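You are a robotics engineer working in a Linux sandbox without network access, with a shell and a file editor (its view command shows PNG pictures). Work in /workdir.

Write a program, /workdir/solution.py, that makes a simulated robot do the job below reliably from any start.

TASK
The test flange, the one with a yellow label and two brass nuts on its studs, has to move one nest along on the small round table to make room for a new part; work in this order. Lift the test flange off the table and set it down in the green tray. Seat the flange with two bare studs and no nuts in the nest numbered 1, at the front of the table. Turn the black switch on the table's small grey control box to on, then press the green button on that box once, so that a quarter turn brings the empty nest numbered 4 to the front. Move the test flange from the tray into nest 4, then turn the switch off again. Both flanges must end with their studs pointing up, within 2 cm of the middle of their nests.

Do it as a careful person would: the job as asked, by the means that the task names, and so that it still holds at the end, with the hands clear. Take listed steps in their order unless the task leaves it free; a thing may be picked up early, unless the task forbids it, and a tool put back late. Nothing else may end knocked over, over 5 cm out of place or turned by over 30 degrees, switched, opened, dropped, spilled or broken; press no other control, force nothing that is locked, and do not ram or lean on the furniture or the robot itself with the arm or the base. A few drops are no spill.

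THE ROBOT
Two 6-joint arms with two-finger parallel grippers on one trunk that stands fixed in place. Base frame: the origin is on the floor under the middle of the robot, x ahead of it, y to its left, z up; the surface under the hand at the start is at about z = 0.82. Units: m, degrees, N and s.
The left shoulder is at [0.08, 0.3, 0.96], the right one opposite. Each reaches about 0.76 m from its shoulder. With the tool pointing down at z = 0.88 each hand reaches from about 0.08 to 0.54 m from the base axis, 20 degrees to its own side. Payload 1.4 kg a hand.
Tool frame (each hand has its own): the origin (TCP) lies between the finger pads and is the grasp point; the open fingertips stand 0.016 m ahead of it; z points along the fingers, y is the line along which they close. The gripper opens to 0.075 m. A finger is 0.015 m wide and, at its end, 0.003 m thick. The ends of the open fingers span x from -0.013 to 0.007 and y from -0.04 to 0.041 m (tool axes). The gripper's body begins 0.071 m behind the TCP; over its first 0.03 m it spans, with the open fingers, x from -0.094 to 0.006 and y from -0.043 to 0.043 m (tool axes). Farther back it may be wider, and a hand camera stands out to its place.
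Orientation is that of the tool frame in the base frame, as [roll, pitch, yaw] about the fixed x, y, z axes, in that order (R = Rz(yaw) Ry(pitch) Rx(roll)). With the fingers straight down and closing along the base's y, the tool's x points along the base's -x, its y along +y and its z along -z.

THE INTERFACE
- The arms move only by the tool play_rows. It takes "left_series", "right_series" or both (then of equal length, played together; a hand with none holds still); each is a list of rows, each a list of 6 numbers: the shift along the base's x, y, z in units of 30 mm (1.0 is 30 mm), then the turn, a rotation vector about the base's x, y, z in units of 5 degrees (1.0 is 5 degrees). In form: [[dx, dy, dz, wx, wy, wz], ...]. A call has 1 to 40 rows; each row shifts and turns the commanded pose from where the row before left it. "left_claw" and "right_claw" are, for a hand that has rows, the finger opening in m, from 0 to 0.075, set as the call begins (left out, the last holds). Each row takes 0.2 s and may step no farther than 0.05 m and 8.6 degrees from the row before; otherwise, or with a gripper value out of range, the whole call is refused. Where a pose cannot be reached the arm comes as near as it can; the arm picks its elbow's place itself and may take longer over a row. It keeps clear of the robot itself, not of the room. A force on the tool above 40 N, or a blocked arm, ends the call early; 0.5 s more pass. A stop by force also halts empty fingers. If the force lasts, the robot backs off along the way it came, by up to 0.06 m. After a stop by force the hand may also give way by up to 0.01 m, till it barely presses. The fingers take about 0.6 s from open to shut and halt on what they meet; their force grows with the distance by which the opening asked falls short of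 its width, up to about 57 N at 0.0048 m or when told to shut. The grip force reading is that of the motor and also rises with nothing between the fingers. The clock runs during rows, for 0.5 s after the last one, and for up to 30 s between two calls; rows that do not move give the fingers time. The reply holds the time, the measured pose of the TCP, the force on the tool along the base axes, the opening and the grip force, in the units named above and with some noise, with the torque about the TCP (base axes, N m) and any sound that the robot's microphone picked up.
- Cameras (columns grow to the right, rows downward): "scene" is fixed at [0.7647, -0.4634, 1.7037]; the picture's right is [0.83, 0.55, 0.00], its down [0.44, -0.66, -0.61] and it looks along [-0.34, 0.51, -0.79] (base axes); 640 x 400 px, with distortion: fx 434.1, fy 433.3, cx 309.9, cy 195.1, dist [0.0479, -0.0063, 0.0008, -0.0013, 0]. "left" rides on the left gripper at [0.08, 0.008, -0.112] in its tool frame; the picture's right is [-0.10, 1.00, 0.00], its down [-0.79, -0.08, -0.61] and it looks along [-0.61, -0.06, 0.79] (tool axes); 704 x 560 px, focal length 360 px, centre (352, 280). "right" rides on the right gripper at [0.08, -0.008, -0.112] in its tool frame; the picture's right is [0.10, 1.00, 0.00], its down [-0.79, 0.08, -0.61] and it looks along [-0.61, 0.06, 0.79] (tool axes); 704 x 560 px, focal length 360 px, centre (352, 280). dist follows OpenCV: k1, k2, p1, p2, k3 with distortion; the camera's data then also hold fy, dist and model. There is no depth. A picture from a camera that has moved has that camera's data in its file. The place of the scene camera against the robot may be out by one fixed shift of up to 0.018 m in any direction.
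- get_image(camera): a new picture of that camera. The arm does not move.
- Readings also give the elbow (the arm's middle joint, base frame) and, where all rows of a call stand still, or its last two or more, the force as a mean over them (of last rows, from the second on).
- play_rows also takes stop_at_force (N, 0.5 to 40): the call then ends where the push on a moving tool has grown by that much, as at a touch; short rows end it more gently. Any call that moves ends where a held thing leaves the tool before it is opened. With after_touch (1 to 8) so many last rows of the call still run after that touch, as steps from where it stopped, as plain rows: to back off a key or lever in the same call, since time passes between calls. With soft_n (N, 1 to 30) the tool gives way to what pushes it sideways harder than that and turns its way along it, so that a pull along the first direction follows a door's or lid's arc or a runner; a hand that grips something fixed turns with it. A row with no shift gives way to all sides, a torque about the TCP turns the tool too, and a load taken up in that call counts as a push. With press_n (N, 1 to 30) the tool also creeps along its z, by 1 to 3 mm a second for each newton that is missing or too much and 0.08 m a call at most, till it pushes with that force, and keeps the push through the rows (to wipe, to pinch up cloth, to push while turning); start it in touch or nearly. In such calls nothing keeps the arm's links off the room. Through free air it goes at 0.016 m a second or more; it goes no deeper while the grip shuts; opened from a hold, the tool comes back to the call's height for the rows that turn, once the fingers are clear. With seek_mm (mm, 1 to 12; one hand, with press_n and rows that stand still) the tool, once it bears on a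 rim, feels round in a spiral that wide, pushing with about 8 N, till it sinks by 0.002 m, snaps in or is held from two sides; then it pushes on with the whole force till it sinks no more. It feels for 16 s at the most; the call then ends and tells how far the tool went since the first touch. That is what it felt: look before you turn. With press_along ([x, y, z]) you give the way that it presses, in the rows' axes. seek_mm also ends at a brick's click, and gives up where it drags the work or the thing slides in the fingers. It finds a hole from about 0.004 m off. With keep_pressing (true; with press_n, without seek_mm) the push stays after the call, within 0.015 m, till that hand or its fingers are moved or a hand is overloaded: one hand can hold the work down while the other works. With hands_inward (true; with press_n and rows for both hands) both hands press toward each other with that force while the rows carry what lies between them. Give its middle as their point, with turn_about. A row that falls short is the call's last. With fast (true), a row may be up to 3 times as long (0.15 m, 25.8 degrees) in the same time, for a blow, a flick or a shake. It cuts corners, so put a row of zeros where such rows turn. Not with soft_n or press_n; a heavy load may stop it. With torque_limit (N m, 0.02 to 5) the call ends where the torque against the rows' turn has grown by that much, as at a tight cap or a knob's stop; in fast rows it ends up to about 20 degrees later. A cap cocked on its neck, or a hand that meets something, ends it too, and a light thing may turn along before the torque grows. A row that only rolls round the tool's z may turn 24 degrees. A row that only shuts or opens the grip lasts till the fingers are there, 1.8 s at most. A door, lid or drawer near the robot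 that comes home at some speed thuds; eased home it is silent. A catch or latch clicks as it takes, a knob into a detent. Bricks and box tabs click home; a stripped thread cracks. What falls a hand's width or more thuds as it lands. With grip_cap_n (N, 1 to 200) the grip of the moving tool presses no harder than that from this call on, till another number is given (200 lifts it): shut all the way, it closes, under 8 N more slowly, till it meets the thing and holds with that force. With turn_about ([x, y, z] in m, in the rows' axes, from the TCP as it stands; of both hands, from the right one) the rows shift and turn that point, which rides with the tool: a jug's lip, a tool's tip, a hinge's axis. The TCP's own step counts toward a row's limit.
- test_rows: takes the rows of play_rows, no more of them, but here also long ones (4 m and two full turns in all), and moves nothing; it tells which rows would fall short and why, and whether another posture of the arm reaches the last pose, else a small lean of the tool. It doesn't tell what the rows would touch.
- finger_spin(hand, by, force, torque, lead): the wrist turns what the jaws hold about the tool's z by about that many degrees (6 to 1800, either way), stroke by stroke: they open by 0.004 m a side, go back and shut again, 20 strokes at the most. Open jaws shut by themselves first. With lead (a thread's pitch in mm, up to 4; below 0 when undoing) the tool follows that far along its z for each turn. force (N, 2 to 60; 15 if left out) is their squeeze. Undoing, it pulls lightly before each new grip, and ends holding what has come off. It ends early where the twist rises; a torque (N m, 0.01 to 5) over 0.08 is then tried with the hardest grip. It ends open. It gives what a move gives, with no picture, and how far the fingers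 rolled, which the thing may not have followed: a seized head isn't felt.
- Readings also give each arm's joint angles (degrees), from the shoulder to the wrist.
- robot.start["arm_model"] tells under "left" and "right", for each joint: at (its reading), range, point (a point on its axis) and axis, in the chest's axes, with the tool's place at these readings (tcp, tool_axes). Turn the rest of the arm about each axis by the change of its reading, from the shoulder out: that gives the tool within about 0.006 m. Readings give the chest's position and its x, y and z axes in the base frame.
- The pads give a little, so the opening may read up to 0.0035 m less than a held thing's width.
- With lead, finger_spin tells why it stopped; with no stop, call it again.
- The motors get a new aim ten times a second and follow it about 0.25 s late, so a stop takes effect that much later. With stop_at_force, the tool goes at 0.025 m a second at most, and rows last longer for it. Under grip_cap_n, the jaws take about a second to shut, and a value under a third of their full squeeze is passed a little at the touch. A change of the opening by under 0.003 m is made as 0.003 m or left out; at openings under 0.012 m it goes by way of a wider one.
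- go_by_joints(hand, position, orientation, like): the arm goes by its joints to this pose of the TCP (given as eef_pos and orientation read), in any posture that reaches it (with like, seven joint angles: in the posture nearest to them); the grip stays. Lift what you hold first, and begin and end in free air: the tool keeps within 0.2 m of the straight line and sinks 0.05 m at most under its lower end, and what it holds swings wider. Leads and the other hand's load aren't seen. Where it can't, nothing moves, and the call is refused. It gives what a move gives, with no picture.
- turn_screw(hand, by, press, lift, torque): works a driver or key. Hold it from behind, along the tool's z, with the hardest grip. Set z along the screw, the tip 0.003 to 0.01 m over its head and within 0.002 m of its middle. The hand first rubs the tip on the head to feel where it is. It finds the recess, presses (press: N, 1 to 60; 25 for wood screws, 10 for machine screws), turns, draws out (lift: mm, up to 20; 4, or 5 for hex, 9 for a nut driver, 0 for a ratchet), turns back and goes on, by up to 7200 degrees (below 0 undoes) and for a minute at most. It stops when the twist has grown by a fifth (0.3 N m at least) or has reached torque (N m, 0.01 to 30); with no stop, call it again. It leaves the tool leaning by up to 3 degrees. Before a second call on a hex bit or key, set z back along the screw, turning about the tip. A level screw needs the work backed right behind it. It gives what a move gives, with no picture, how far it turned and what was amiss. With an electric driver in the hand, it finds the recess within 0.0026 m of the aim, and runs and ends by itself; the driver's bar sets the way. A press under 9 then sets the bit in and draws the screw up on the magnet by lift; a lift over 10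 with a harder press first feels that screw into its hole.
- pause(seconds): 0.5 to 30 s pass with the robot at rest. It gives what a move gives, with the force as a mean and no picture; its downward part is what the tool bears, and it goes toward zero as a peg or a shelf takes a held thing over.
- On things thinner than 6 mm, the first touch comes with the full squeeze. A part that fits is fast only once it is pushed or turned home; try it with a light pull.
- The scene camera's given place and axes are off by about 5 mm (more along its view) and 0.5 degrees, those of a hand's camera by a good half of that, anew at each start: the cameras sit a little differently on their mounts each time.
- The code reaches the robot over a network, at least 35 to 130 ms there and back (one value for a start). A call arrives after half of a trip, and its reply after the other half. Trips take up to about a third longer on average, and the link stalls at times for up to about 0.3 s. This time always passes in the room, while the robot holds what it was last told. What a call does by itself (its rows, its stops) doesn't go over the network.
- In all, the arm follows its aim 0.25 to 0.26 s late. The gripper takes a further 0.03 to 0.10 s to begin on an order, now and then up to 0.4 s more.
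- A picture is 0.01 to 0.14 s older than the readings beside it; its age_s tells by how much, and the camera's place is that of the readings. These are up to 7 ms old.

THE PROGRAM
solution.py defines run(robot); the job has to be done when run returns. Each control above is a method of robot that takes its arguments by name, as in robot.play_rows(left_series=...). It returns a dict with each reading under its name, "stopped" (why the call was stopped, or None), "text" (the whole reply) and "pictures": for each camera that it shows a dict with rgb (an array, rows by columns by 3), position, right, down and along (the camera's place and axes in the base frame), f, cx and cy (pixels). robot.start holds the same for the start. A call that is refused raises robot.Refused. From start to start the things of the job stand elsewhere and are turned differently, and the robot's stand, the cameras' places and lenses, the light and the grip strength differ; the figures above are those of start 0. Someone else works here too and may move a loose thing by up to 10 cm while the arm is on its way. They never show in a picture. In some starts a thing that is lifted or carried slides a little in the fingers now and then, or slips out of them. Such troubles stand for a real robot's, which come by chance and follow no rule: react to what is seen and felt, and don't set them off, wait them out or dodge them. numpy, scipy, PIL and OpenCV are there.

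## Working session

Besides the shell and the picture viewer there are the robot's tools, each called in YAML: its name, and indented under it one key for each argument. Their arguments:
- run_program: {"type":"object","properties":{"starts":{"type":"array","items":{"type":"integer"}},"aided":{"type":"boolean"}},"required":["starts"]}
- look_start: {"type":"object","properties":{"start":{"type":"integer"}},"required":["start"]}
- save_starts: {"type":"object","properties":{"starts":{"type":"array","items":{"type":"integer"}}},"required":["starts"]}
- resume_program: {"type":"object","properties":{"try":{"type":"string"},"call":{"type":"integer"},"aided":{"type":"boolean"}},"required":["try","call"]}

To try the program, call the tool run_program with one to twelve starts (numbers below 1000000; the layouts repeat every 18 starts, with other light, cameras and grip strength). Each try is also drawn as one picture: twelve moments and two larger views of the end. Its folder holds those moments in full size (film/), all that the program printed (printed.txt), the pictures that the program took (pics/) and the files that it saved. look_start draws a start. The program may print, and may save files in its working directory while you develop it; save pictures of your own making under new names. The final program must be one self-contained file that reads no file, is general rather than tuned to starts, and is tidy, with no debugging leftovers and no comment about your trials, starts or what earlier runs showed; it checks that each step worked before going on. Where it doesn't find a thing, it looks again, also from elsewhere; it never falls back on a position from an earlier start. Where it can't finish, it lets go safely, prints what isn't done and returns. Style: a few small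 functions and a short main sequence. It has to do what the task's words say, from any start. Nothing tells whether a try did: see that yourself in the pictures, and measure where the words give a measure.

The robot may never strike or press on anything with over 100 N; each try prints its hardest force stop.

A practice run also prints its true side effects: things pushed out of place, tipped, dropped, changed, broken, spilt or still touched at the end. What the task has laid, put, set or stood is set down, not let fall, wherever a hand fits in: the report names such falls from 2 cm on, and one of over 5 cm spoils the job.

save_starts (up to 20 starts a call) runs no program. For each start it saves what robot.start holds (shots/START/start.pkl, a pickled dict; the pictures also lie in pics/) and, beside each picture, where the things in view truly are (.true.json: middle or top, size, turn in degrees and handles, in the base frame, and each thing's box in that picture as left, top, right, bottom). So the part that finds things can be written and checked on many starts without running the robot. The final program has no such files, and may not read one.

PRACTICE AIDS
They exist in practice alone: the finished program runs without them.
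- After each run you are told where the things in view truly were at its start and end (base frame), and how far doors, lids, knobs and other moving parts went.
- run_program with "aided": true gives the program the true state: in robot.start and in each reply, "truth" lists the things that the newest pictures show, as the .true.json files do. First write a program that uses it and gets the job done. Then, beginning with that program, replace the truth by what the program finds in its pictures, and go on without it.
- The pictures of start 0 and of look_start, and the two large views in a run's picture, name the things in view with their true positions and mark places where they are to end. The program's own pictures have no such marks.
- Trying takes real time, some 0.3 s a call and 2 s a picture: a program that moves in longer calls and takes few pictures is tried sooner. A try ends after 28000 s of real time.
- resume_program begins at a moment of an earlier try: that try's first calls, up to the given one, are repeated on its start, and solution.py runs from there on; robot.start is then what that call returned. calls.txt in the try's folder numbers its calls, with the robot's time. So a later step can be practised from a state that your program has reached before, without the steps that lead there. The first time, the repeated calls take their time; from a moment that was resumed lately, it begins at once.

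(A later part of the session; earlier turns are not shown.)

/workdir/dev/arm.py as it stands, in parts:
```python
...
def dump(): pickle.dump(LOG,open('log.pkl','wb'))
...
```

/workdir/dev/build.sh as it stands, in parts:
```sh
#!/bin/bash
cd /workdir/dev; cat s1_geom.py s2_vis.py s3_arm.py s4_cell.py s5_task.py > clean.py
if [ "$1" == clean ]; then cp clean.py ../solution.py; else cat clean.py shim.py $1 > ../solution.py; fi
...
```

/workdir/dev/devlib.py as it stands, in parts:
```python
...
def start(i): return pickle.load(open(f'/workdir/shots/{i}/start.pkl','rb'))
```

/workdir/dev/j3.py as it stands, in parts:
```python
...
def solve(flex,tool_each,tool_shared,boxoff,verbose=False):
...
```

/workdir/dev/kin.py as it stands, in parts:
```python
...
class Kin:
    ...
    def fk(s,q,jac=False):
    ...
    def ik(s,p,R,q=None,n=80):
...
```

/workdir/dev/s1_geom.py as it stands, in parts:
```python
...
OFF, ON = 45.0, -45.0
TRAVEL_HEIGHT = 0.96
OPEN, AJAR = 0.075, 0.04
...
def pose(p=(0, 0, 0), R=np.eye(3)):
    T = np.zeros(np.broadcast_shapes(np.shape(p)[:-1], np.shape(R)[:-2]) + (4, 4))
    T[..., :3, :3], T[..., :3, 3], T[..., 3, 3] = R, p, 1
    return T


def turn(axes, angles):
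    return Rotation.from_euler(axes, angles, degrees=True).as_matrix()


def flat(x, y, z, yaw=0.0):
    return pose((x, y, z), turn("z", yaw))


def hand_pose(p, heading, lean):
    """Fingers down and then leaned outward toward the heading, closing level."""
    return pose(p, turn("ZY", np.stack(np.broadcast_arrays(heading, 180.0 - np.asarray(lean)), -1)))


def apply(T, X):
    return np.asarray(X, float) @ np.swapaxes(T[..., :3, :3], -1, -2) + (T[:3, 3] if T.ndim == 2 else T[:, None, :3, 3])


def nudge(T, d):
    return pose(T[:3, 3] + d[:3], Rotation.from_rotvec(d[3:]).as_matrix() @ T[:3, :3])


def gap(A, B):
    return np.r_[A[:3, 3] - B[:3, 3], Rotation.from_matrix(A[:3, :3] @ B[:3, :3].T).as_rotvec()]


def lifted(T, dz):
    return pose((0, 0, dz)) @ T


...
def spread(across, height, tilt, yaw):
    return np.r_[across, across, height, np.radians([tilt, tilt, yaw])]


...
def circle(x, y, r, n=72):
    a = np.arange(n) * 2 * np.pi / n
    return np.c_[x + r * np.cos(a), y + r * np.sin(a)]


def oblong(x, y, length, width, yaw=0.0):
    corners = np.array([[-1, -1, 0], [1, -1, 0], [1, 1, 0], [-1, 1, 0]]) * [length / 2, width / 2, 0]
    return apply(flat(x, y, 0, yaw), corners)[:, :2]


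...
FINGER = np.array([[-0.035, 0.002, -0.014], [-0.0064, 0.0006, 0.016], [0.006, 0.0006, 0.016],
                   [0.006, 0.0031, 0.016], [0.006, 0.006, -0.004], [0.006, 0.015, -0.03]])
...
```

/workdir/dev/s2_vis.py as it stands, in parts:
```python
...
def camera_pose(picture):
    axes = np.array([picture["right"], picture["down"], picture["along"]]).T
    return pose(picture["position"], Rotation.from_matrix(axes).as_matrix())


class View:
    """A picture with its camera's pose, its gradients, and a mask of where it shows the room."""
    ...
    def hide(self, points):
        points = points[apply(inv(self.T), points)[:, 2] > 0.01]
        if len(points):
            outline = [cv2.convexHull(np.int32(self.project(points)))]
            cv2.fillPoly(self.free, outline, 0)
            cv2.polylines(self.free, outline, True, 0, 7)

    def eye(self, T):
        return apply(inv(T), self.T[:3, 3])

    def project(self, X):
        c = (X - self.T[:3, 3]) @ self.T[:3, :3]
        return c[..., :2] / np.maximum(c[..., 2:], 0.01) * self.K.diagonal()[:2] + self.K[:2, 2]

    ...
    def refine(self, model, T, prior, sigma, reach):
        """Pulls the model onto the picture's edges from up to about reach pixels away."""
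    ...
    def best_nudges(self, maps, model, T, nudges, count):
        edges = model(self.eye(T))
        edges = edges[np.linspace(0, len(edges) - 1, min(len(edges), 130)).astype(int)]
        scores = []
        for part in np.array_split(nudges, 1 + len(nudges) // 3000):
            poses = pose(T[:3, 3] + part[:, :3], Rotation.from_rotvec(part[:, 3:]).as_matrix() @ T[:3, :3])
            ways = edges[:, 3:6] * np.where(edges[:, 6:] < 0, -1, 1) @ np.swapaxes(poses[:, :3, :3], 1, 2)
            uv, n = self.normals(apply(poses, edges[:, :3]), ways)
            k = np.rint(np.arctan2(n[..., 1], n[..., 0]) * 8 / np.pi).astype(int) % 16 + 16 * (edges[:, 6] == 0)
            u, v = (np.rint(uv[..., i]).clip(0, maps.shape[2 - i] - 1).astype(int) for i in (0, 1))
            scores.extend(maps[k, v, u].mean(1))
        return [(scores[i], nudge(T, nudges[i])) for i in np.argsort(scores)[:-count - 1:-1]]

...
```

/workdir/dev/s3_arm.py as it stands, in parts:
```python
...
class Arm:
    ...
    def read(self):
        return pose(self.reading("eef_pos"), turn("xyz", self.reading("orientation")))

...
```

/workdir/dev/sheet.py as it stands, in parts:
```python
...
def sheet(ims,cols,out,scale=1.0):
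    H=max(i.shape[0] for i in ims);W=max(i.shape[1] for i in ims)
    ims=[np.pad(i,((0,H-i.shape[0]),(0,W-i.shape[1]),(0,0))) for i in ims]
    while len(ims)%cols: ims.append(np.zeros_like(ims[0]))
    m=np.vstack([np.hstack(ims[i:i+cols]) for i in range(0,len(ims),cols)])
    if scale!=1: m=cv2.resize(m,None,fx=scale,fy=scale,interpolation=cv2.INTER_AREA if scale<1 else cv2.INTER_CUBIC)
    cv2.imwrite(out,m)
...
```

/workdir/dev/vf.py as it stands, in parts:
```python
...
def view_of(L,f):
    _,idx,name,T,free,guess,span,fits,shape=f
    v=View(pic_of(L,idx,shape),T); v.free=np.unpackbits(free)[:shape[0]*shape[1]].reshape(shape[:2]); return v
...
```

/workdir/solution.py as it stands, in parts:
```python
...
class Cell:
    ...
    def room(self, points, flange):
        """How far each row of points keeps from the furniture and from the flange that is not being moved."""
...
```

```bash
cd /workdir/dev; cat > j5.py <<'E'
import pickle,numpy as np,sys
from kin import *
np.set_printoptions(suppress=True,linewidth=220,formatter={'float':lambda x:f"{x:6.2f}"})
keep=[0,1,3,4,5,6]
for run in sys.argv[1:]:
  L,F=pickle.load(open(f'/workdir/runs/{run}/log.pkl','rb'))
  for hand in('left','right'):
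    K=Kin(L[0][2],hand); qp=K.q0; D=[]
    for f in F:
        if f[0]!='play' or f[2]!=hand: continue
        _,i,_,aim,target,bias,load=f; r=L[i][2]
        q=np.radians(r[hand+'_joint angles'])[keep]; p,R,J,P=K.fk(q,True)
        Rr=Rot.from_euler('xyz',r[hand+'_orientation'],degrees=True).as_matrix(); pr=np.array(r[hand+'_eef_pos'])
        qc,e=K.ik(aim[:3,3]+p-pr,aim[:3,:3]@Rr.T@R,q)
        who=L[i][3]
        if not load and not any(w in who for w in('ease_down<s','set_switch<<','fingers')) and e<1e-3 and q[2]>np.radians(38) and 'let_go' not in who:
            D.append((np.degrees(q-qp),np.degrees(qc-q),(aim[:3,3]-pr)*1000))
        qp=q
    dq,off,ex=map(np.array,zip(*D)); print(run,hand,len(D))
    for j in range(6):
        a,b=off[dq[:,j]>1.5,j],off[dq[:,j]<-1.5,j]
        print(f"   j{j} up n={len(a):2d} {a.mean():5.2f} ±{a.std():.2f}   down n={len(b):2d} {b.mean():5.2f} ±{b.std():.2f}")
E
python3 j5.py 006_start15 006_start2 006_start17 005_start1 2>/dev/null
```

```text
006_start15 left 17
   j0 up n= 4 -0.13 ±0.16   down n= 3 -0.33 ±0.42
   j1 up n= 7  1.19 ±0.21   down n= 5  0.28 ±0.67
   j2 up n= 9  0.65 ±0.14   down n= 4 -0.01 ±0.56
   j3 up n= 3 -0.18 ±0.83   down n=13 -0.94 ±0.65
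   j4 up n= 4 -0.63 ±0.15   down n= 3 -0.68 ±0.45
   j5 up n= 4 -0.45 ±0.31   down n= 3 -0.45 ±0.25
006_start15 right 22
   j0 up n= 6  0.17 ±0.14   down n= 7  0.13 ±0.26
   j1 up n= 7  0.56 ±0.33   down n=10 -0.35 ±0.40
   j2 up n=13  0.33 ±0.46   down n= 6 -0.55 ±0.58
   j3 up n= 7  0.34 ±0.40   down n= 9 -0.27 ±0.45
   j4 up n= 4  0.13 ±0.16   down n= 7 -0.18 ±0.14
   j5 up n= 4  0.38 ±0.21   down n= 7 -0.06 ±0.21
006_start2 left 11
   j0 up n= 4  0.22 ±0.08   down n= 4 -0.18 ±0.18
   j1 up n= 3  0.45 ±0.17   down n= 5 -0.08 ±0.29
   j2 up n= 6 -0.03 ±0.61   down n= 4 -0.44 ±0.04
   j3 up n= 3  0.32 ±0.16   down n= 7 -0.02 ±0.51
   j4 up n= 4  0.23 ±0.17   down n= 3 -0.11 ±0.08
   j5 up n= 4  0.13 ±0.26   down n= 3 -0.18 ±0.21
006_start2 right 18
   j0 up n= 3  0.20 ±0.22   down n= 7  0.01 ±0.17
   j1 up n= 5  0.55 ±0.39   down n= 8 -0.25 ±0.42
   j2 up n=11 -0.05 ±0.66   down n= 4 -1.10 ±0.67
   j3 up n= 4  0.99 ±0.28   down n= 8 -0.12 ±0.46
   j4 up n= 2  0.74 ±0.13   down n= 6 -0.01 ±0.19
   j5 up n= 3  0.12 ±0.37   down n= 6 -0.20 ±0.17
006_start17 left 9
   j0 up n= 2  0.15 ±0.11   down n= 4 -0.22 ±0.19
   j1 up n= 2  0.46 ±0.10   down n= 4 -0.03 ±0.22
   j2 up n= 5  0.22 ±0.08   down n= 3 -0.18 ±0.06
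   j3 up n= 2  0.07 ±0.23   down n= 5 -0.10 ±0.31
   j4 up n= 3  0.34 ±0.20   down n= 2 -0.44 ±0.01
   j5 up n= 2 -0.29 ±0.02   down n= 3 -0.44 ±0.22
006_start17 right 21
   j0 up n= 3  0.29 ±0.15   down n=10 -0.13 ±0.13
   j1 up n= 5  0.18 ±1.11   down n=10 -1.06 ±0.73
   j2 up n=14  0.98 ±0.65   down n= 3  0.09 ±1.72
   j3 up n= 5 -0.24 ±0.62   down n=11 -0.44 ±0.51
   j4 up n= 5  0.36 ±0.13   down n= 6 -0.29 ±0.23
   j5 up n= 6 -0.01 ±0.23   down n= 5 -0.13 ±0.19
005_start1 left 17
   j0 up n= 2  0.19 ±0.10   down n= 3 -0.12 ±0.17
   j1 up n= 2  0.69 ±0.02   down n= 4 -0.11 ±0.38
   j2 up n= 5 -0.05 ±0.69   down n= 3 -0.43 ±0.07
   j3 up n= 2  0.24 ±0.15   down n= 5 -0.22 ±0.68
   j4 up n= 2  0.37 ±0.11   down n= 2 -0.30 ±0.26
   j5 up n= 2  0.19 ±0.16   down n= 2 -0.14 ±0.26
005_start1 right 31
   j0 up n= 4  0.21 ±0.13   down n= 7  0.06 ±0.25
   j1 up n= 6  0.78 ±0.26   down n= 5 -0.03 ±0.58
   j2 up n=10  0.25 ±0.34   down n= 5 -0.60 ±0.68
   j3 up n= 4  0.30 ±0.17   down n= 8 -0.31 ±0.58
   j4 up n= 2  0.23 ±0.00   down n= 7 -0.33 ±0.14
   j5 up n= 3  0.12 ±0.13   down n= 6 -0.09 ±0.14
```

```bash
cd /workdir/dev; cat t11.py; cat ds.py; cat /workdir/runs/006_start0/printed.txt | grep -v '^$' | cut -c1-200 | head -60
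```

```text
exec(open('clean.py').read()); exec(open('devlib.py').read())
class R: pass
for i in (1,8,15,11):
    r=R(); r.start=start(i); c=Cell(r); T=truths(i); n=T['round table nest one_top']['top']
    c.table=flat(n[0]+.128,n[1],TABLE_TOP); g=T['green tray']; c.tray=flat(*g['centre'][:2],BENCH,g['yaw']); c.box=flat(n[0]-.056,n[1]-.223,BOX_TOP)
    c.bare.pose=flat(*T['bare studded flange']['centre'][:2],BENCH,90); c.test.pose=flat(*g['centre'][:2],TRAY_FLOOR,90)
    for arm,f in ((c.arms[1],c.bare),(c.arms[0],c.test)):
        G=best_grip(c,arm,f); held=inv(G)@f.pose; p=planned(c,arm,f,held,nest_places); w=c.other(arm); W=watching_pose(c,w,p)
        print(i,arm.hand,show(p),'|',show(W),w.reaches(W))
    a=c.arms[1]
    for s,e in ((45,-48),(-45,48)):
        print(' lean',least_lean(a,lambda l:[c.box@flat(0,0,0,x)@hand_pose([-0.003,0,0.026],0,l) for x in np.linspace(s,e,13)]))
# dataset of (view, flange name, true pose in the view's frame, guess, caller)
__name__='x'; exec(open('/workdir/dev/vf.py').read())
NAMES={'test':'studded test flange','bare':'bare studded flange'}
def true_pose(t):
    T=flat(*t['centre'][:2],t['centre'][2]-0.017,t['yaw']); return T
def dataset(runs):
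    D=[]
    for run in runs:
        L,F=load(run); seen=set()
        if 'truth' not in L[0][2]: continue
        tab=None
        for r in L:
            if isinstance(r[2],dict):
                for t in r[2].get('truth',[]):
                    if t['name']=='small round table': tab=np.array(t['pivot'])
        mine=[f for f in F if f[0]=='fit' and f[2]=='table_model' and f[6][0]<0.02][0][5]
        off=np.r_[mine[:2,3]-tab[:2],0]
        for f in F:
            if f[0]!='fit' or f[2] not in NAMES or (f[1],f[2]) in seen: continue
            seen.add((f[1],f[2])); t=[t for t in L[f[1]][2]['truth'] if t['name']==NAMES[f[2]]]
            if not t: continue
            T=pose(off)@true_pose(t[0])
            if abs((yaw_of(T)-yaw_of(f[5])+180)%360-180)>90: T=T@flat(0,0,0,180)
            D.append(dict(run=run,idx=f[1],name=f[2],view=view_of(L,f),true=T,tilt=t[0]['tilt'],guess=f[5],span=f[6],fits=f[7],who=L[f[1]][3],table=mine,scene=f[8][0]==400,L=L,F=F))
    return D
     table_model@0 span=250 [714.1 -16.6 888.6] yaw 0.1 tilt [-0.  -0.2] moved=[-36. -17.   1.] q=[0.73 0.73 0.73] shown=1.00
#1 l t=4 move<travel<sight_table to=[ 409  130 1020] h=-26 l=30 err=[-1.2 -0.9 -3.7] [ 0.1  0.8 -0.1] op=75.1   
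#2 picture left sight_table<find_table<survey
     table_model@2 span=55 [707.7 -30.5 865.6] yaw -1.6 tilt [2.8 0.6] moved=[ -7. -12. -22.] q=[0.57 0.57 0.57] shown=0.83
#3 r t=8 move<travel<sight_table to=[ 402 -153 1020] h=23 l=30 err=[ 0.5 -0.7 -1.5] [ 0.1  0.8 -0.3] op=75.1   
#4 picture right sight_table<find_table<survey
     table_model@4 span=55 [718.1 -16.5 899.5] yaw -0.1 tilt [-0.9 -3.1] moved=[ 4.  2. 11.] q=[0.6 0.6 0.6] shown=0.76
     bias left [-7.2 -3.  -6.8] [-2.4 -2.2 -0.5]
     bias right [-3.3 -3.4  1.3] [ 2.1  2.  -1.3]
     tray_model@0 span=70 [407.  232.5 820.5] yaw 46.6 tilt [-0.1 -0. ] moved=[-2.  8.  1.] q=[0.75 0.75 0.75] shown=1.00
     box_model@0 span=250 [ 536.6 -248.3  860.1] yaw 0.5 tilt [ 0. -0.] moved=[-63. -48.   0.] q=[0.66 0.66 0.66] shown=1.00
     test@2 span=100 [682.8 -88.1 820.5] yaw 59.8 tilt [ 0.1 -0. ] moved=[ 90. -64.   1.] q=[0.36 0.32 0.31] shown=1.00
     test@2 span=100 [589.1 -25.6 888.3] yaw 90.5 tilt [ 0.3 -0.4] moved=[-3. -1.  0.] q=[0.5 0.5 0.5] shown=0.95
     bare@0 span=220 [575.5   8.6 820.1] yaw 85.3 tilt [ 0.  -0.1] moved=[175.  33.   0.] q=[0.42 0.41 0.41] shown=1.00
     bare@0 span=220 [590.1 -27.2 887.8] yaw 87.5 tilt [0.  0.2] moved=[190.  -3.  -0.] q=[0.49 0.48 0.48] shown=1.00
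#5 r t=19 move<travel<park to=[ 330 -330 1020] h=-0 l=25 err=[ 3.  -0.   1.2] [-0.3 -0.2 -0.2] op=75.1   
Stopped: the test flange lies out of the hand's reach. Not done: test flange into the tray, bare flange into nest 1, switch on, quarter turn, test flange into nest 4, switch off.
#6 l t=22 move<travel<park to=[ 330  330 1020] h=-0 l=25 err=[3.7 1.  0. ] [ 0.3 -0.3  0.1] op=75.1   
```

View /workdir/runs/006_start15/film.png

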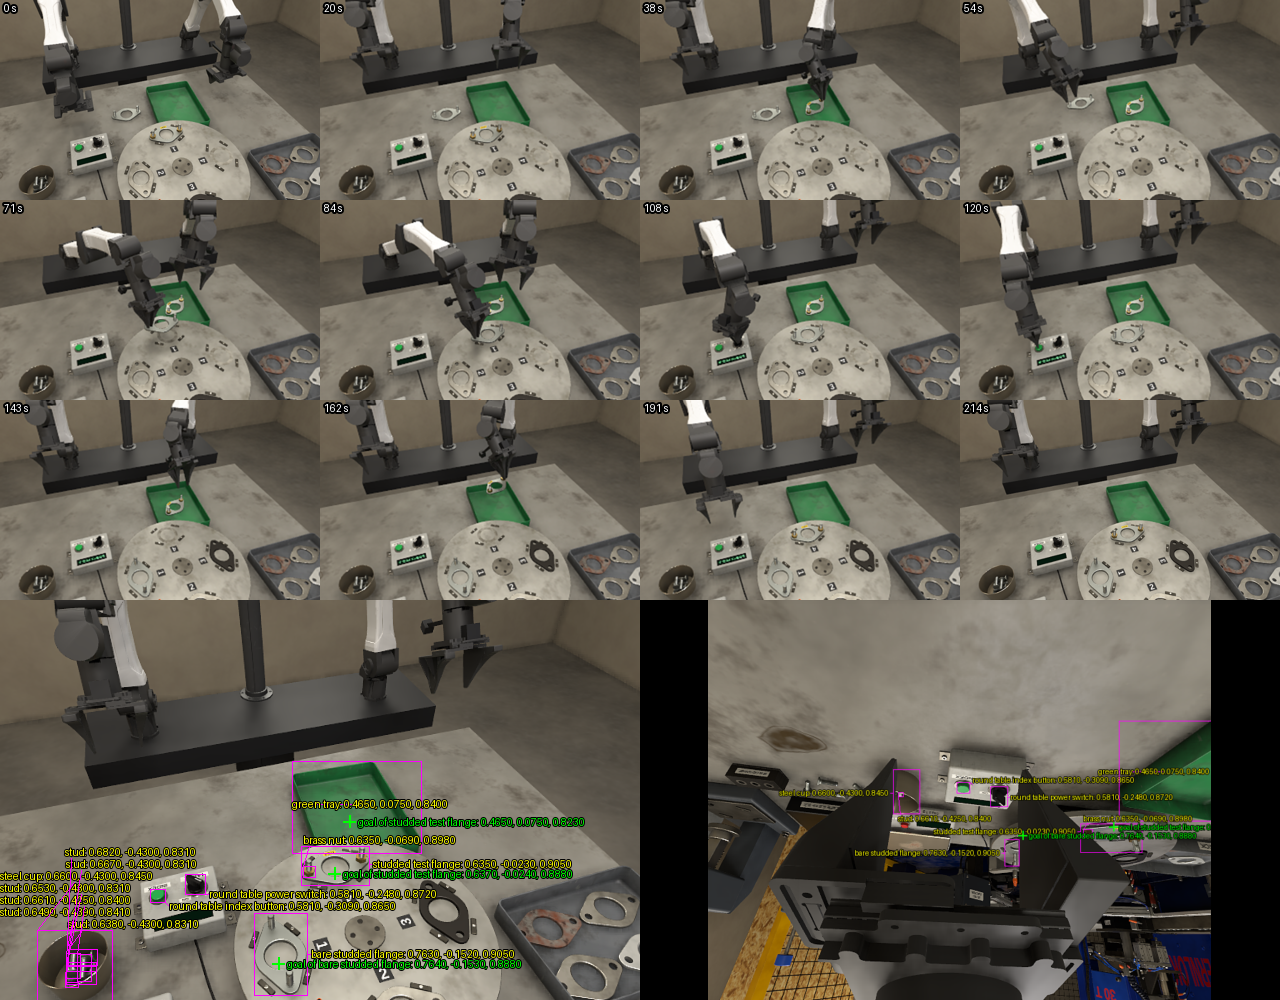

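```bash
cd /workdir/dev; cat > b2.py <<'E'
__name__='x'; exec(open('/workdir/dev/vf.py').read())
ims=[]
for run,idxs in (('006_start15',(54,56,119,121)),('006_start17',(53,55,63,159))):
    L,F=load(run)
    for i in idxs:
        f=[f for f in F if f[0]=='fit' and f[1]==i][0]; v=view_of(L,f); B=f[7][0][0]
        now=[t['now'] for t in L[i][2]['truth'] if 'power switch' in t['name']][0]
        c=v.project(apply(B,[0,0,0.012])); x,y=c.astype(int); sc=5; r=40
        im=cv2.resize(np.ascontiguousarray(v.picture['rgb'][max(0,y-r):y+r,x-r:x+r,::-1]),None,fx=sc,fy=sc,interpolation=cv2.INTER_CUBIC)
        im=np.uint8(255*(im/255.)**0.5)
        for P in (apply(B@flat(0,0,0,45-now),np.c_[oblong(0,0,.031,.0085),np.full(4,.0233)]),apply(B,np.c_[circle(0,0,.0133,24),np.full(24,.008)])):
            for u in v.project(P): cv2.circle(im,tuple(np.int32((u-[x-r,max(0,y-r)]+.5)*sc)),2,(0,0,255),-1)
        ims.append(im[::-1,::-1].copy()); print(run,i,now,v.eye(B).round(3))
sheet(ims,4,'/workdir/v/a.png')
E
python3 b2.py
```

```text
006_start15 54 0.0 [-0.175 -0.034  0.16 ]
006_start15 56 0.0 [-0.095 -0.089  0.15 ]
006_start15 119 90.0 [-0.18  -0.051  0.157]
006_start15 121 90.0 [-0.112  0.059  0.158]
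006_start17 53 0.0 [-0.171 -0.05   0.154]
006_start17 55 0.0 [-0.108 -0.094  0.111]
006_start17 63 90.0 [-0.172 -0.051  0.163]
006_start17 159 90.0 [-0.128  0.064  0.12 ]
```

View /workdir/v/a.png

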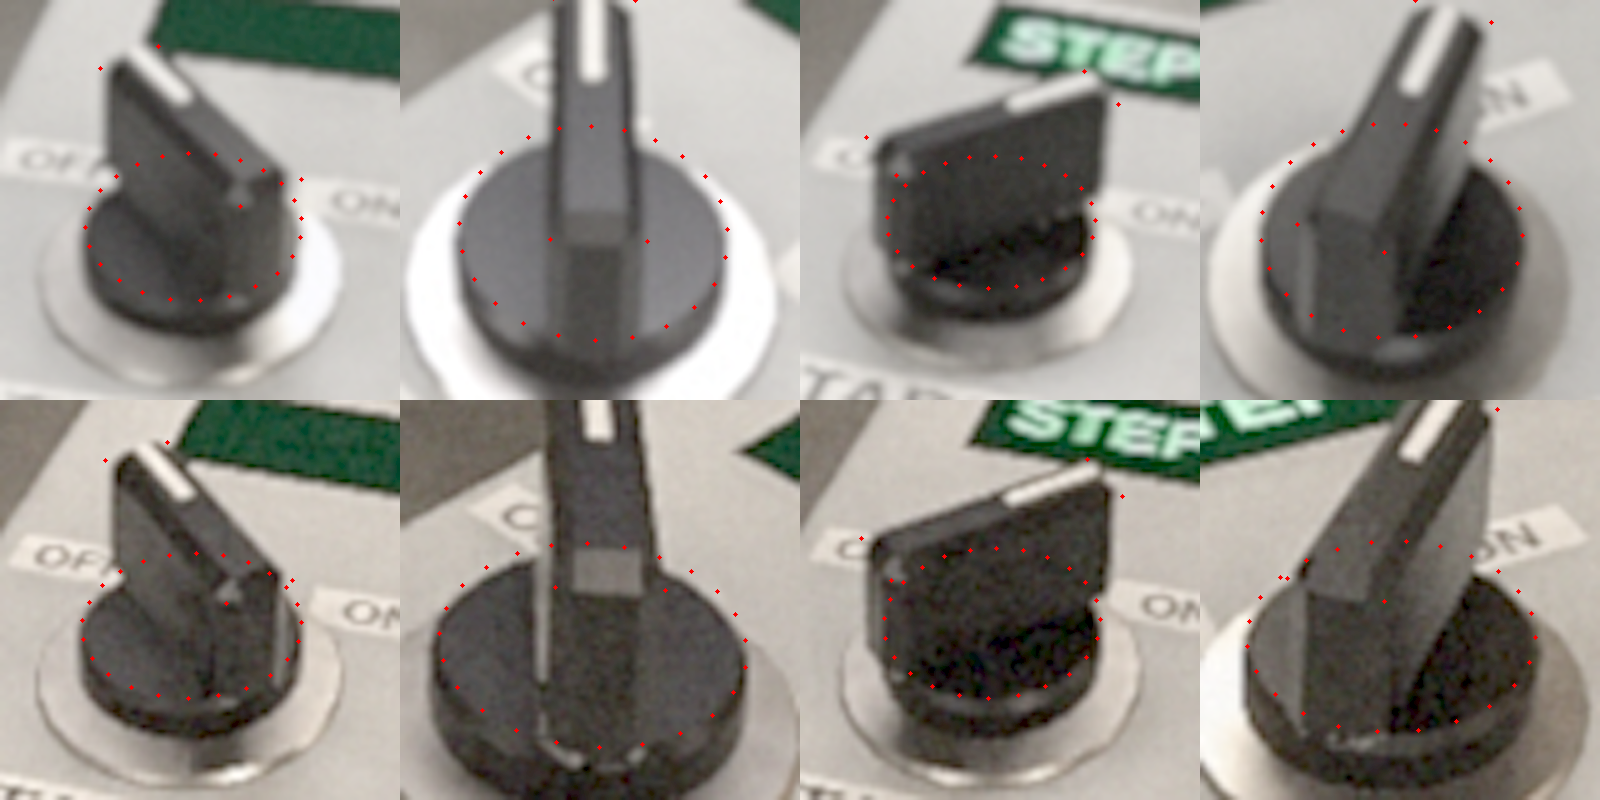

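```bash
cd /workdir/dev; mkdir -p old/v6; cp s?_*.py shim.py old/v6/
python3 - <<'E'
import re
s=open('s1_geom.py').read()
s=s.replace('''def nudge(T, d):
    return pose(T[:3, 3] + d[:3], Rotation.from_rotvec(d[3:]).as_matrix() @ T[:3, :3])
''','''def nudge(T, d):
    """The pose shifted by d[:3] and turned on the spot by the rotation vector d[3:]."""
    return pose(T[..., :3, 3] + d[..., :3], Rotation.from_rotvec(d[..., 3:]).as_matrix() @ T[..., :3, :3])
''')
s=s.replace('''def flat(x, y, z, yaw=0.0):''','''def unit(v):
    return v / norm(v, axis=-1, keepdims=True)


def dot(a, b):
    return (a * b).sum(-1, keepdims=True)


def flat(x, y, z, yaw=0.0):''')
open('s1_geom.py','w').write(s)
s=open('s2_vis.py').read()
s=s.replace("poses = pose(T[:3, 3] + part[:, :3], Rotation.from_rotvec(part[:, 3:]).as_matrix() @ T[:3, :3])","poses = nudge(T, part)")
open('s2_vis.py','w').write(s)
E
cat > s3_arm.py <<'E'
# ---------------------------------------------------------------- one arm

STIFFNESS = np.array([80, 80, 80, 10, 10, 10])  # N m per rad, from the shoulder to the tool's roll
FRICTION = np.radians([0.18, 0.36, 0.3, 0.28, 0.25, 0.15])  # how far each joint trails its aim
FINGER_HULL = np.vstack([FINGER, [[0.007, 0.034, -0.058], [-0.075, 0.002, -0.058], [-0.075, 0.034, -0.058]]])
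BODY_HULL = np.array(list(product((0.007, -0.094), (-0.075, 0.075), (-0.058, -0.085))))


class Arm:
    """Poses are those of the fingers in the room. They differ from what the motors read by self.errors:
    an angle for each joint, then a small shift and turn of the tool, learnt from looking at the round table."""

    def __init__(self, robot, hand, readings):
        self.robot, self.hand, self.readings = robot, hand, readings
        self.errors, self.load, self.lag = np.zeros(12), None, np.zeros(6)
        self.doubt = np.diag(np.r_[np.radians([0.7, 1.3, 1.8, 2.2, 2, 2.5]), spread(0.002, 0.003, 0.3, 0.3)] ** 2)
        self.aim = self.target = self.read()
        model = readings["arm_model"][hand]
        points = np.array(model["point"]) + readings["chest position"]
        axis = np.array(model["axis"][5])
        wrist = points[5] + (points[6] - points[5]) @ axis * axis
        self.base = np.r_[points[0, :2], points[1, 2]]
        self.links = [norm(b - a) for a, b in zip([self.base, *points[[1, 3, 4]]], [*points[[1, 3, 4]], wrist])]
        self.wrist = np.array(model["tool_axes"]) @ (wrist - model["tcp"] - readings["chest position"])
        picture = robot.start["pictures"][hand]
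        self.mount = inv(self.read()) @ camera_pose(picture)
        fingers = View(picture, self.mount).refine(fingers_model, np.eye(4), np.eye(4), spread(0.003, 0.003, 0.3, 0.3), 9)
        self.lens = inv(fingers.pose) @ self.mount if fingers.support > 0.5 else self.mount

    def reading(self, name):
        return self.readings[f"{self.hand}_{name}"]

    def read(self):
        return pose(self.reading("eef_pos"), turn("xyz", self.reading("orientation")))

    def holds(self):
        return self.reading("opening") > 0.003

    def bearing(self, p):
        return np.degrees(np.arctan2(p[..., 1] - self.base[1], p[..., 0] - self.base[0]))

    def posture(self, read):
        """For poses as read: the elbow's bend in degrees (0 where a joint is at its limit), and how the tool
        shifts and turns with each of the twelve errors."""
        offset, upper, fore, hand = self.links
        R, up = read[..., :3, :3], np.array([0.0, 0.0, 1.0])
        wrist, z = read[..., :3, 3] + R @ self.wrist, R[..., 2]
        out = unit((wrist - self.base) * [1, 1, 0])
        across = np.cross(up, out)
        link = unit(z - dot(z, across) * across)
        shoulder, knuckle, swing = self.base + offset * out, wrist - hand * link, np.cross(across, link)
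        u, h = dot(knuckle - shoulder, out), dot(knuckle - shoulder, up)
        bend = np.arccos(((u ** 2 + h ** 2 - upper ** 2 - fore ** 2) / (2 * upper * fore)).clip(-1, 1))
        rise = np.arctan2(u, h) - np.arctan2(fore * np.sin(bend), upper + fore * np.cos(bend))
        elbow = shoulder + upper * (np.sin(rise) * out + np.cos(rise) * up)
        pitch = np.degrees(np.pi - np.arctan2(dot(link, out), -dot(link, up)) - rise - bend) - 13.75
        free = (bend < 2.7) & (np.abs(pitch) < 83) & (np.abs(dot(z, across)) < 0.9) & (dot(swing, R[..., 0]) > -0.2) & (u > 0.03)
        joints = [(self.base, up + 0 * z), (shoulder, across), (elbow, across), (knuckle, across), (wrist, swing), (wrist, z)]
        columns = [(np.cross(axis, read[..., :3, 3] - pivot), axis) for pivot, axis in joints]
        columns += [(R[..., i], 0 * z) for i in range(3)] + [(0 * z, R[..., i]) for i in range(3)]
        return (np.degrees(bend) * free)[..., 0], np.stack([np.concatenate(column, -1) for column in columns], -1)

    def truly(self, read):
        return nudge(read, self.posture(read)[1] @ self.errors)

    def tool(self):
        return self.truly(self.read())

    def as_read(self, T):
        read = T
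        for _ in range(3):
            read = nudge(T, -self.posture(read)[1] @ self.errors)
        return read

    def bend(self, T):
        return self.posture(self.as_read(T))[0]

    def reaches(self, T):
        """With the elbow nearly straight, the arm misses its aims and friction reads as a large force."""
        return self.bend(T) > LEAST_BEND

    def raised(self, T, height):
        """The pose raised to at least that height, and drawn back as far as the arm's reach asks."""
        back = np.arange(0, 0.1, 0.003)[:, None] * unit(np.r_[self.base[:2] - T[:2, 3], 0])
        poses = pose(back) @ lifted(T, max(0.0, height - T[2, 3]))
        return poses[self.reaches(poses).argmax()]

    def aim_for(self, T):
        """The pose to command so that the joints give way to T under the load (upward force, point on the tool)."""
        read = self.as_read(T)
        if self.load is None:
            return read
        force, J = np.array([0, 0, self.load[0]]), self.posture(read)[1][:, :6]
        return nudge(read, -J @ (np.r_[force, np.cross(T[:3, :3] @ self.load[1], force)] @ J / STIFFNESS))

    def joint_turns(self, d):
        """The least turns of the joints that move the tool by about d."""
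        weights = np.array([1, 1, 1, 0.1, 0.1, 0.1])
        J = self.posture(self.read())[1][:, :6] * weights[:, None]
        return np.linalg.solve(J.T @ J + 0.02 ** 2 * np.eye(6), J.T @ (d * weights))

    def play(self, aims, step=0.03, claw=None, rest=0):
        """Runs the commanded pose through the aims; false if the move ended early."""
        rows, before = [], self.aim
        for aim in aims:
            d = gap(aim, self.aim)
            n = int(np.ceil(max(norm(d[:3]) / step, norm(d[3:]) / (3.5 * step), 1e-9)))
            rows += [list(np.r_[d[:3] / 0.03, np.degrees(d[3:]) / 5] / n)] * n
            self.aim = aim
        steps = np.array(rows).reshape(-1, 6) * spread(0.03, 0.03, 5, 5)
        rows += [[0.0] * 6] * rest
        grip = {} if claw is None else {f"{self.hand}_claw": claw}
        for first in range(0, len(rows), 40):
            self.readings.update(self.robot.play_rows(**{f"{self.hand}_series": rows[first:first + 40]}, **grip))
            if self.readings["stopped"] or "out of reach" in self.readings["text"]:
                self.recover()
                return False
        for d in steps[-4:]:
            self.lag = np.clip(self.lag + self.joint_turns(d), -FRICTION, FRICTION)
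        return True

    def recover(self):
        """After a move that ended early, commands a known pose a little above the hand."""
        if not self.holds():
            self.load = None
        self.target = self.raised(self.tool(), self.tool()[2, 3] + 0.015)
        self.aim = self.aim_for(self.target)
        angles = Rotation.from_matrix(self.aim[:3, :3]).as_euler("xyz", degrees=True)
        try:
            self.readings.update(self.robot.go_by_joints(hand=self.hand, position=list(self.aim[:3, 3]), orientation=list(angles),
                                                         like=self.reading("joint angles")))
        except self.robot.Refused:
            self.target = self.tool()
            self.aim = self.aim_for(self.target)

    def move(self, *targets, **how):
        self.target = targets[-1]
        return self.play([self.aim_for(T) for T in targets], **how)

    def travel(self, T, **how):
        """Goes to T by way of the travel height, unless it is close by."""
        near = norm(gap(T, self.target) * [1, 1, 0, 0.15, 0.15, 0.15]) < 0.025
        return self.move(*([] if near else [self.raised(U, TRAVEL_HEIGHT) for U in (self.target, T)]), T, **how)

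    def settle(self, across=0.002, height=0.002):
        """Takes out what friction has left between the hand and its target."""
        for _ in range(5):
            d = gap(self.target, self.tool())
            if norm(d[:2]) < across and abs(d[2]) < height:
                break
            turns = self.joint_turns(d)
            turns += (np.sign(turns) * FRICTION - self.lag) * (np.abs(turns) > FRICTION / 3)
            aim = nudge(self.aim, self.posture(self.read())[1][:, :6] @ turns)
            if norm(gap(aim, self.aim_for(self.target))[:3]) > 0.035 or not self.play([aim]):
                return False
        return True

    def fingers(self, opening):
        return self.play([], claw=opening, rest=3)

    def look(self):
        """A view from the hand's camera, taken with the hand at rest and with the gripper masked."""
        for _ in range(3):
            picture = self.robot.get_image(camera=self.hand)["pictures"][self.hand]
            read = camera_pose(picture) @ inv(self.mount)
            if norm(gap(read, self.read())[:3]) < 0.002:
                break
            self.play([], rest=2)
        view = View(picture, self.lens)
        for k in (1, -1):
            view.hide((FINGER_HULL + [0, self.reading("opening") / 2, 0]) * [1, k, 1])
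        view.hide(BODY_HULL)
        view.T = self.truly(read) @ self.lens
        return view

    def correct(self, view, seen, true, across=0.0007):
        """Refines the errors so that a landmark appears where it truly is; gives where it appears then."""
        read, target = camera_pose(view.picture) @ inv(self.mount), self.as_read(self.target)
        local, before, H = inv(view.T @ inv(self.lens)) @ seen, self.errors, self.posture(read)[1]
        H[:3] += np.cross(H[3:].T, true[:3, 3] - read[:3, 3]).T
        self.doubt[6:, 6:] += np.diag(spread(0.001, 0.001, 0.1, 0.1) ** 2)
        gain = self.doubt @ H.T @ inv(H @ self.doubt @ H.T + np.diag(spread(across, 0.0007, 0.25, 0.25) ** 2))
        for _ in range(3):
            self.errors = before + gain @ (gap(true, self.truly(read) @ local) + H @ (self.errors - before))
        self.doubt -= gain @ H @ self.doubt
        view.T, self.target = self.truly(read) @ self.lens, self.truly(target)
        return self.truly(read) @ local

    def vantage(self, p, distance, height, lean, swing=0.0):
        """A pose from which the hand's camera sees the point p."""
        heading = self.bearing(p) + swing
        spot = np.r_[p[:2] - distance * turn("z", heading)[:2, 0], height]
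        poses = hand_pose(spot, heading, np.arange(lean, 60, 2.0))
        return self.raised(poses[(self.bend(poses) > EASY_BEND).argmax()], height)

    def park(self):
        home = hand_pose([0.33, 1.1 * self.base[1], 1.02], 0, 25)
        if norm(gap(home, self.target)) > 0.03:
            self.travel(home, claw=OPEN)


E
sed -i 's/^TRAVEL_HEIGHT = 0.96$/TRAVEL_HEIGHT = 0.96\nLEAST_BEND, EASY_BEND = 21.0, 32.0/' s1_geom.py
cat > x1.py <<'E'
import pickle
def old_settle(self, across=0.002, height=0.002):
    last=np.inf
    for _ in range(5):
        d=gap(self.target,self.tool())
        if norm(d[:2])<across and abs(d[2])<height: break
        d[2]*=1.8 if abs(d[2])>0.7*last else 1; last=abs(d[2])
        if not self.play([nudge(self.aim,d)]): return False
    return True
def run(robot):
    np.set_printoptions(suppress=True,linewidth=200)
    rd=dict(robot.start); out=[]; rng=np.random.default_rng(1)
    play=Arm.play; cur=[]
    def wplay(s,*a,**k):
        ok=play(s,*a,**k); cur.append((gap(s.tool(),s.target),s.aim.copy(),s.read(),s.reading('joint angles'),s.lag.copy(),ok)); return ok
    Arm.play=wplay
    for hand in('left','right'):
        arm=Arm(robot,hand,rd); sy=np.sign(arm.base[1])
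        for x,y,lean in((0.42,0.15,38),(0.59,0.05,44),(0.68,0.06,58)):
            for k in range(8):
                p=np.array([x,sy*y,0.955])+rng.uniform(-1,1,3)*[0.005,0.01,0.003]
                T=arm.raised(hand_pose(p,arm.bearing(p)+rng.uniform(-10,10),lean),0)
                arm.move(arm.raised(arm.target,1.0),arm.raised(T,1.0),claw=AJAR); cur.clear()
                arm.move(T,step=0.015)
                (old_settle if k%2 else Arm.settle)(arm)
                arm.play([],rest=3)
                out.append((hand,x,k%2,list(cur),arm.bend(T)))
        arm.park()
    pickle.dump(out,open('x.pkl','wb'))
E
cat s1_geom.py s2_vis.py s3_arm.py x1.py > ../solution.py; python3 - <<'E'
exec(open('/workdir/solution.py').read()); exec(open('/workdir/dev/devlib.py').read())
from kin import Kin
class R: pass
r=R(); r.start=start(3); a=Arm(r,'right',dict(r.start)); K=Kin(r.start,'right')
q=K.q0+np.radians([10,20,-30,10,-20,30]); p,RR,J,P=K.fk(q,True); b,H=a.posture(pose(p,RR)); print(b,np.degrees(q)); print((H[:,:6]).round(3)); print(J.round(3))
a.errors=np.r_[np.radians([1,2,-3,4,2,3]),0,0,0,0,0,0]; T=a.truly(pose(p,RR)); print(gap(a.as_read(T),pose(p,RR)))
print(a.bend(np.array([T,T])), a.raised(T,1.1))
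E
```

```text
49.62021493655512 [ 9.79 46.78 63.37 69.95 70.31 29.76]
[[-0.148 -0.069 -0.248 -0.22   0.025  0.015]
 [ 0.405 -0.012 -0.043 -0.038 -0.147  0.039]
 [ 0.    -0.404 -0.212  0.039 -0.077  0.013]
 [ 0.    -0.17  -0.17  -0.17  -0.985 -0.059]
 [ 0.     0.985  0.985  0.985 -0.17   0.332]
 [ 1.     0.     0.     0.     0.002 -0.942]]
[[-0.148 -0.069 -0.248 -0.22   0.025  0.015]
 [ 0.405 -0.012 -0.043 -0.038 -0.147  0.039]
 [ 0.    -0.404 -0.212  0.039 -0.077  0.013]
 [ 0.    -0.17  -0.17  -0.17  -0.985 -0.059]
 [ 0.     0.985  0.985  0.985 -0.17   0.332]
 [ 1.     0.     0.    -0.     0.002 -0.942]]
[-0.00000216 -0.00000105  0.00000167 -0.00001526 -0.00000859  0.0000065 ]
[49.62120579 49.62120579] [[-0.91216879  0.39515186 -0.10864207  0.45957308]
 [ 0.35101936  0.8901641   0.29050524 -0.14919235]
 [ 0.21150295  0.22685434 -0.95068586  1.1       ]
 [ 0.          0.          0.          1.        ]]
```

run_program:
  starts: [0,17]
  aided: true

```text
start 0: the program ran to its end; ended at 274 s after 236 calls; force stops 0; side effects: none; picture: runs/007_start0/film.png
truly, at the start (base frame, m): studded test flange middle [0.583, -0.026, 0.905], turned -90.0 degrees; green tray top [0.403, 0.234, 0.823], turned -134.0 degrees; bare studded flange middle [0.391, -0.163, 0.837], turned -90.0 degrees; round table nest one top [0.587, -0.025, 0.888], turned -90.0 degrees; round table power switch middle [0.531, -0.248, 0.872], turned to 0.0 degrees (shut 0.0, open 90.0); round table index button middle [0.531, -0.309, 0.865], slid to -0.0 (shut 0.0, open 0.004); round table nest four top [0.715, 0.103, 0.888], turned -180.0 degrees; green tray middle [0.403, 0.234, 0.84], turned -134.0 degrees; steel cup middle [0.61, -0.43, 0.845], turned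 -90.0 degrees; brass nut middle [0.583, -0.072, 0.898], turned -90.0 degrees; brass nut middle [0.583, 0.02, 0.898], turned -90.0 degrees; stud middle [0.655, -0.516, 0.827], turned 120.0 degrees; steel flange middle [0.715, -0.15, 0.891], turned 0.0 degrees; rusty flange middle [0.758, 0.278, 0.827], turned -93.0 degrees; stud middle [0.641, -0.578, 0.827], turned -25.0 degrees; scale tare button middle [0.736, -0.468, 0.861], slid to -0.0 (shut 0.0, open 0.004)
truly, at the end (base frame, m): studded test flange middle [0.583, -0.026, 0.905], turned -90.0 degrees; green tray top [0.403, 0.234, 0.823], turned -134.0 degrees; bare studded flange middle [0.391, -0.163, 0.837], turned -90.0 degrees; round table nest one top [0.587, -0.025, 0.888], turned -90.0 degrees; round table power switch middle [0.531, -0.248, 0.872], turned to 0.0 degrees (shut 0.0, open 90.0); round table index button middle [0.531, -0.309, 0.865], slid to -0.0 (shut 0.0, open 0.004); round table nest four top [0.715, 0.103, 0.888], turned -180.0 degrees; green tray middle [0.403, 0.234, 0.84], turned -134.0 degrees; stud middle [0.611, -0.425, 0.84], turned -87.0 degrees; steel cup middle [0.61, -0.43, 0.845], turned -90.0 degrees; brass nut middle [0.583, -0.072, 0.898], turned -90.0 degrees; stud middle [0.655, -0.516, 0.827], turned 120.0 degrees; brass nut middle [0.583, 0.02, 0.898], turned -90.0 degrees; stud middle [0.641, -0.578, 0.827], turned -25.0 degrees; steel flange middle [0.715, -0.15, 0.891], turned 0.0 degrees; scale power button middle [0.736, -0.422, 0.861], slid to -0.0 (shut 0.0, open 0.004)
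truly, parts that move: round table power switch turns from 0 (shut) to 90 (open) degrees: 0 at the start, 0 to 0 on the way, 0 at the end; round table index button slides from 0 (shut) to 4 (open) mm: -0 at the start, -0 to -0 on the way, -0 at the end; scale tare button slides from 0 (shut) to 4 (open) mm: -0 at the start, -0 to -0 on the way, -0 at the end; small round table turns from 0 (shut) to 360 (open) degrees: 0 at the start, 0 to 0 on the way, 0 at the end; scale pan slides from 0 (shut) to 8 (open) mm: -0 at the start, -0 to -0 on the way, -0 at the end; scale power button slides from 0 (shut) to 4 (open) mm: -0 at the start, -0 to -0 on the way, -0 at the end

start 17: the program ran to its end; ended at 283 s after 250 calls; force stops 0; side effects: none; picture: runs/007_start17/film.png
truly, at the start (base frame, m): studded test flange middle [0.716, -0.012, 0.905], turned -90.0 degrees; green tray top [0.491, 0.188, 0.823], turned 65.0 degrees; bare studded flange middle [0.487, -0.074, 0.837], turned -90.0 degrees; round table nest one top [0.687, 0.025, 0.888], turned -90.0 degrees; round table power switch middle [0.631, -0.198, 0.872], turned to 0.0 degrees (shut 0.0, open 90.0); round table index button middle [0.631, -0.259, 0.865], slid to -0.0 (shut 0.0, open 0.004); round table nest four top [0.815, 0.153, 0.888], turned 180.0 degrees; green tray middle [0.491, 0.188, 0.84], turned 65.0 degrees; steel cup middle [0.71, -0.38, 0.845], turned -90.0 degrees; brass nut middle [0.716, -0.058, 0.898], turned -90.0 degrees; brass nut middle [0.716, 0.034, 0.898], turned -90.0 degrees; stud middle [0.741, -0.528, 0.827], turned -25.0 degrees; stud middle [0.79, -0.518, 0.827], turned -170.0 degrees
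truly, at the end (base frame, m): studded test flange middle [0.716, -0.012, 0.905], turned -90.0 degrees; green tray top [0.491, 0.188, 0.823], turned 65.0 degrees; bare studded flange middle [0.487, -0.074, 0.837], turned -90.0 degrees; round table nest one top [0.687, 0.025, 0.888], turned -90.0 degrees; round table power switch middle [0.631, -0.198, 0.872], turned to 0.0 degrees (shut 0.0, open 90.0); round table index button middle [0.631, -0.259, 0.865], slid to -0.0 (shut 0.0, open 0.004); round table nest four top [0.815, 0.153, 0.888], turned 180.0 degrees; green tray middle [0.491, 0.188, 0.84], turned 65.0 degrees; steel cup middle [0.71, -0.38, 0.845], turned -90.0 degrees
truly, parts that move: round table power switch turns from 0 (shut) to 90 (open) degrees: 0 at the start, 0 to 0 on the way, 0 at the end; round table index button slides from 0 (shut) to 4 (open) mm: -0 at the start, -0 to -0 on the way, -0 at the end; small round table turns from 0 (shut) to 360 (open) degrees: -0 at the start, -0 to -0 on the way, -0 at the end
```

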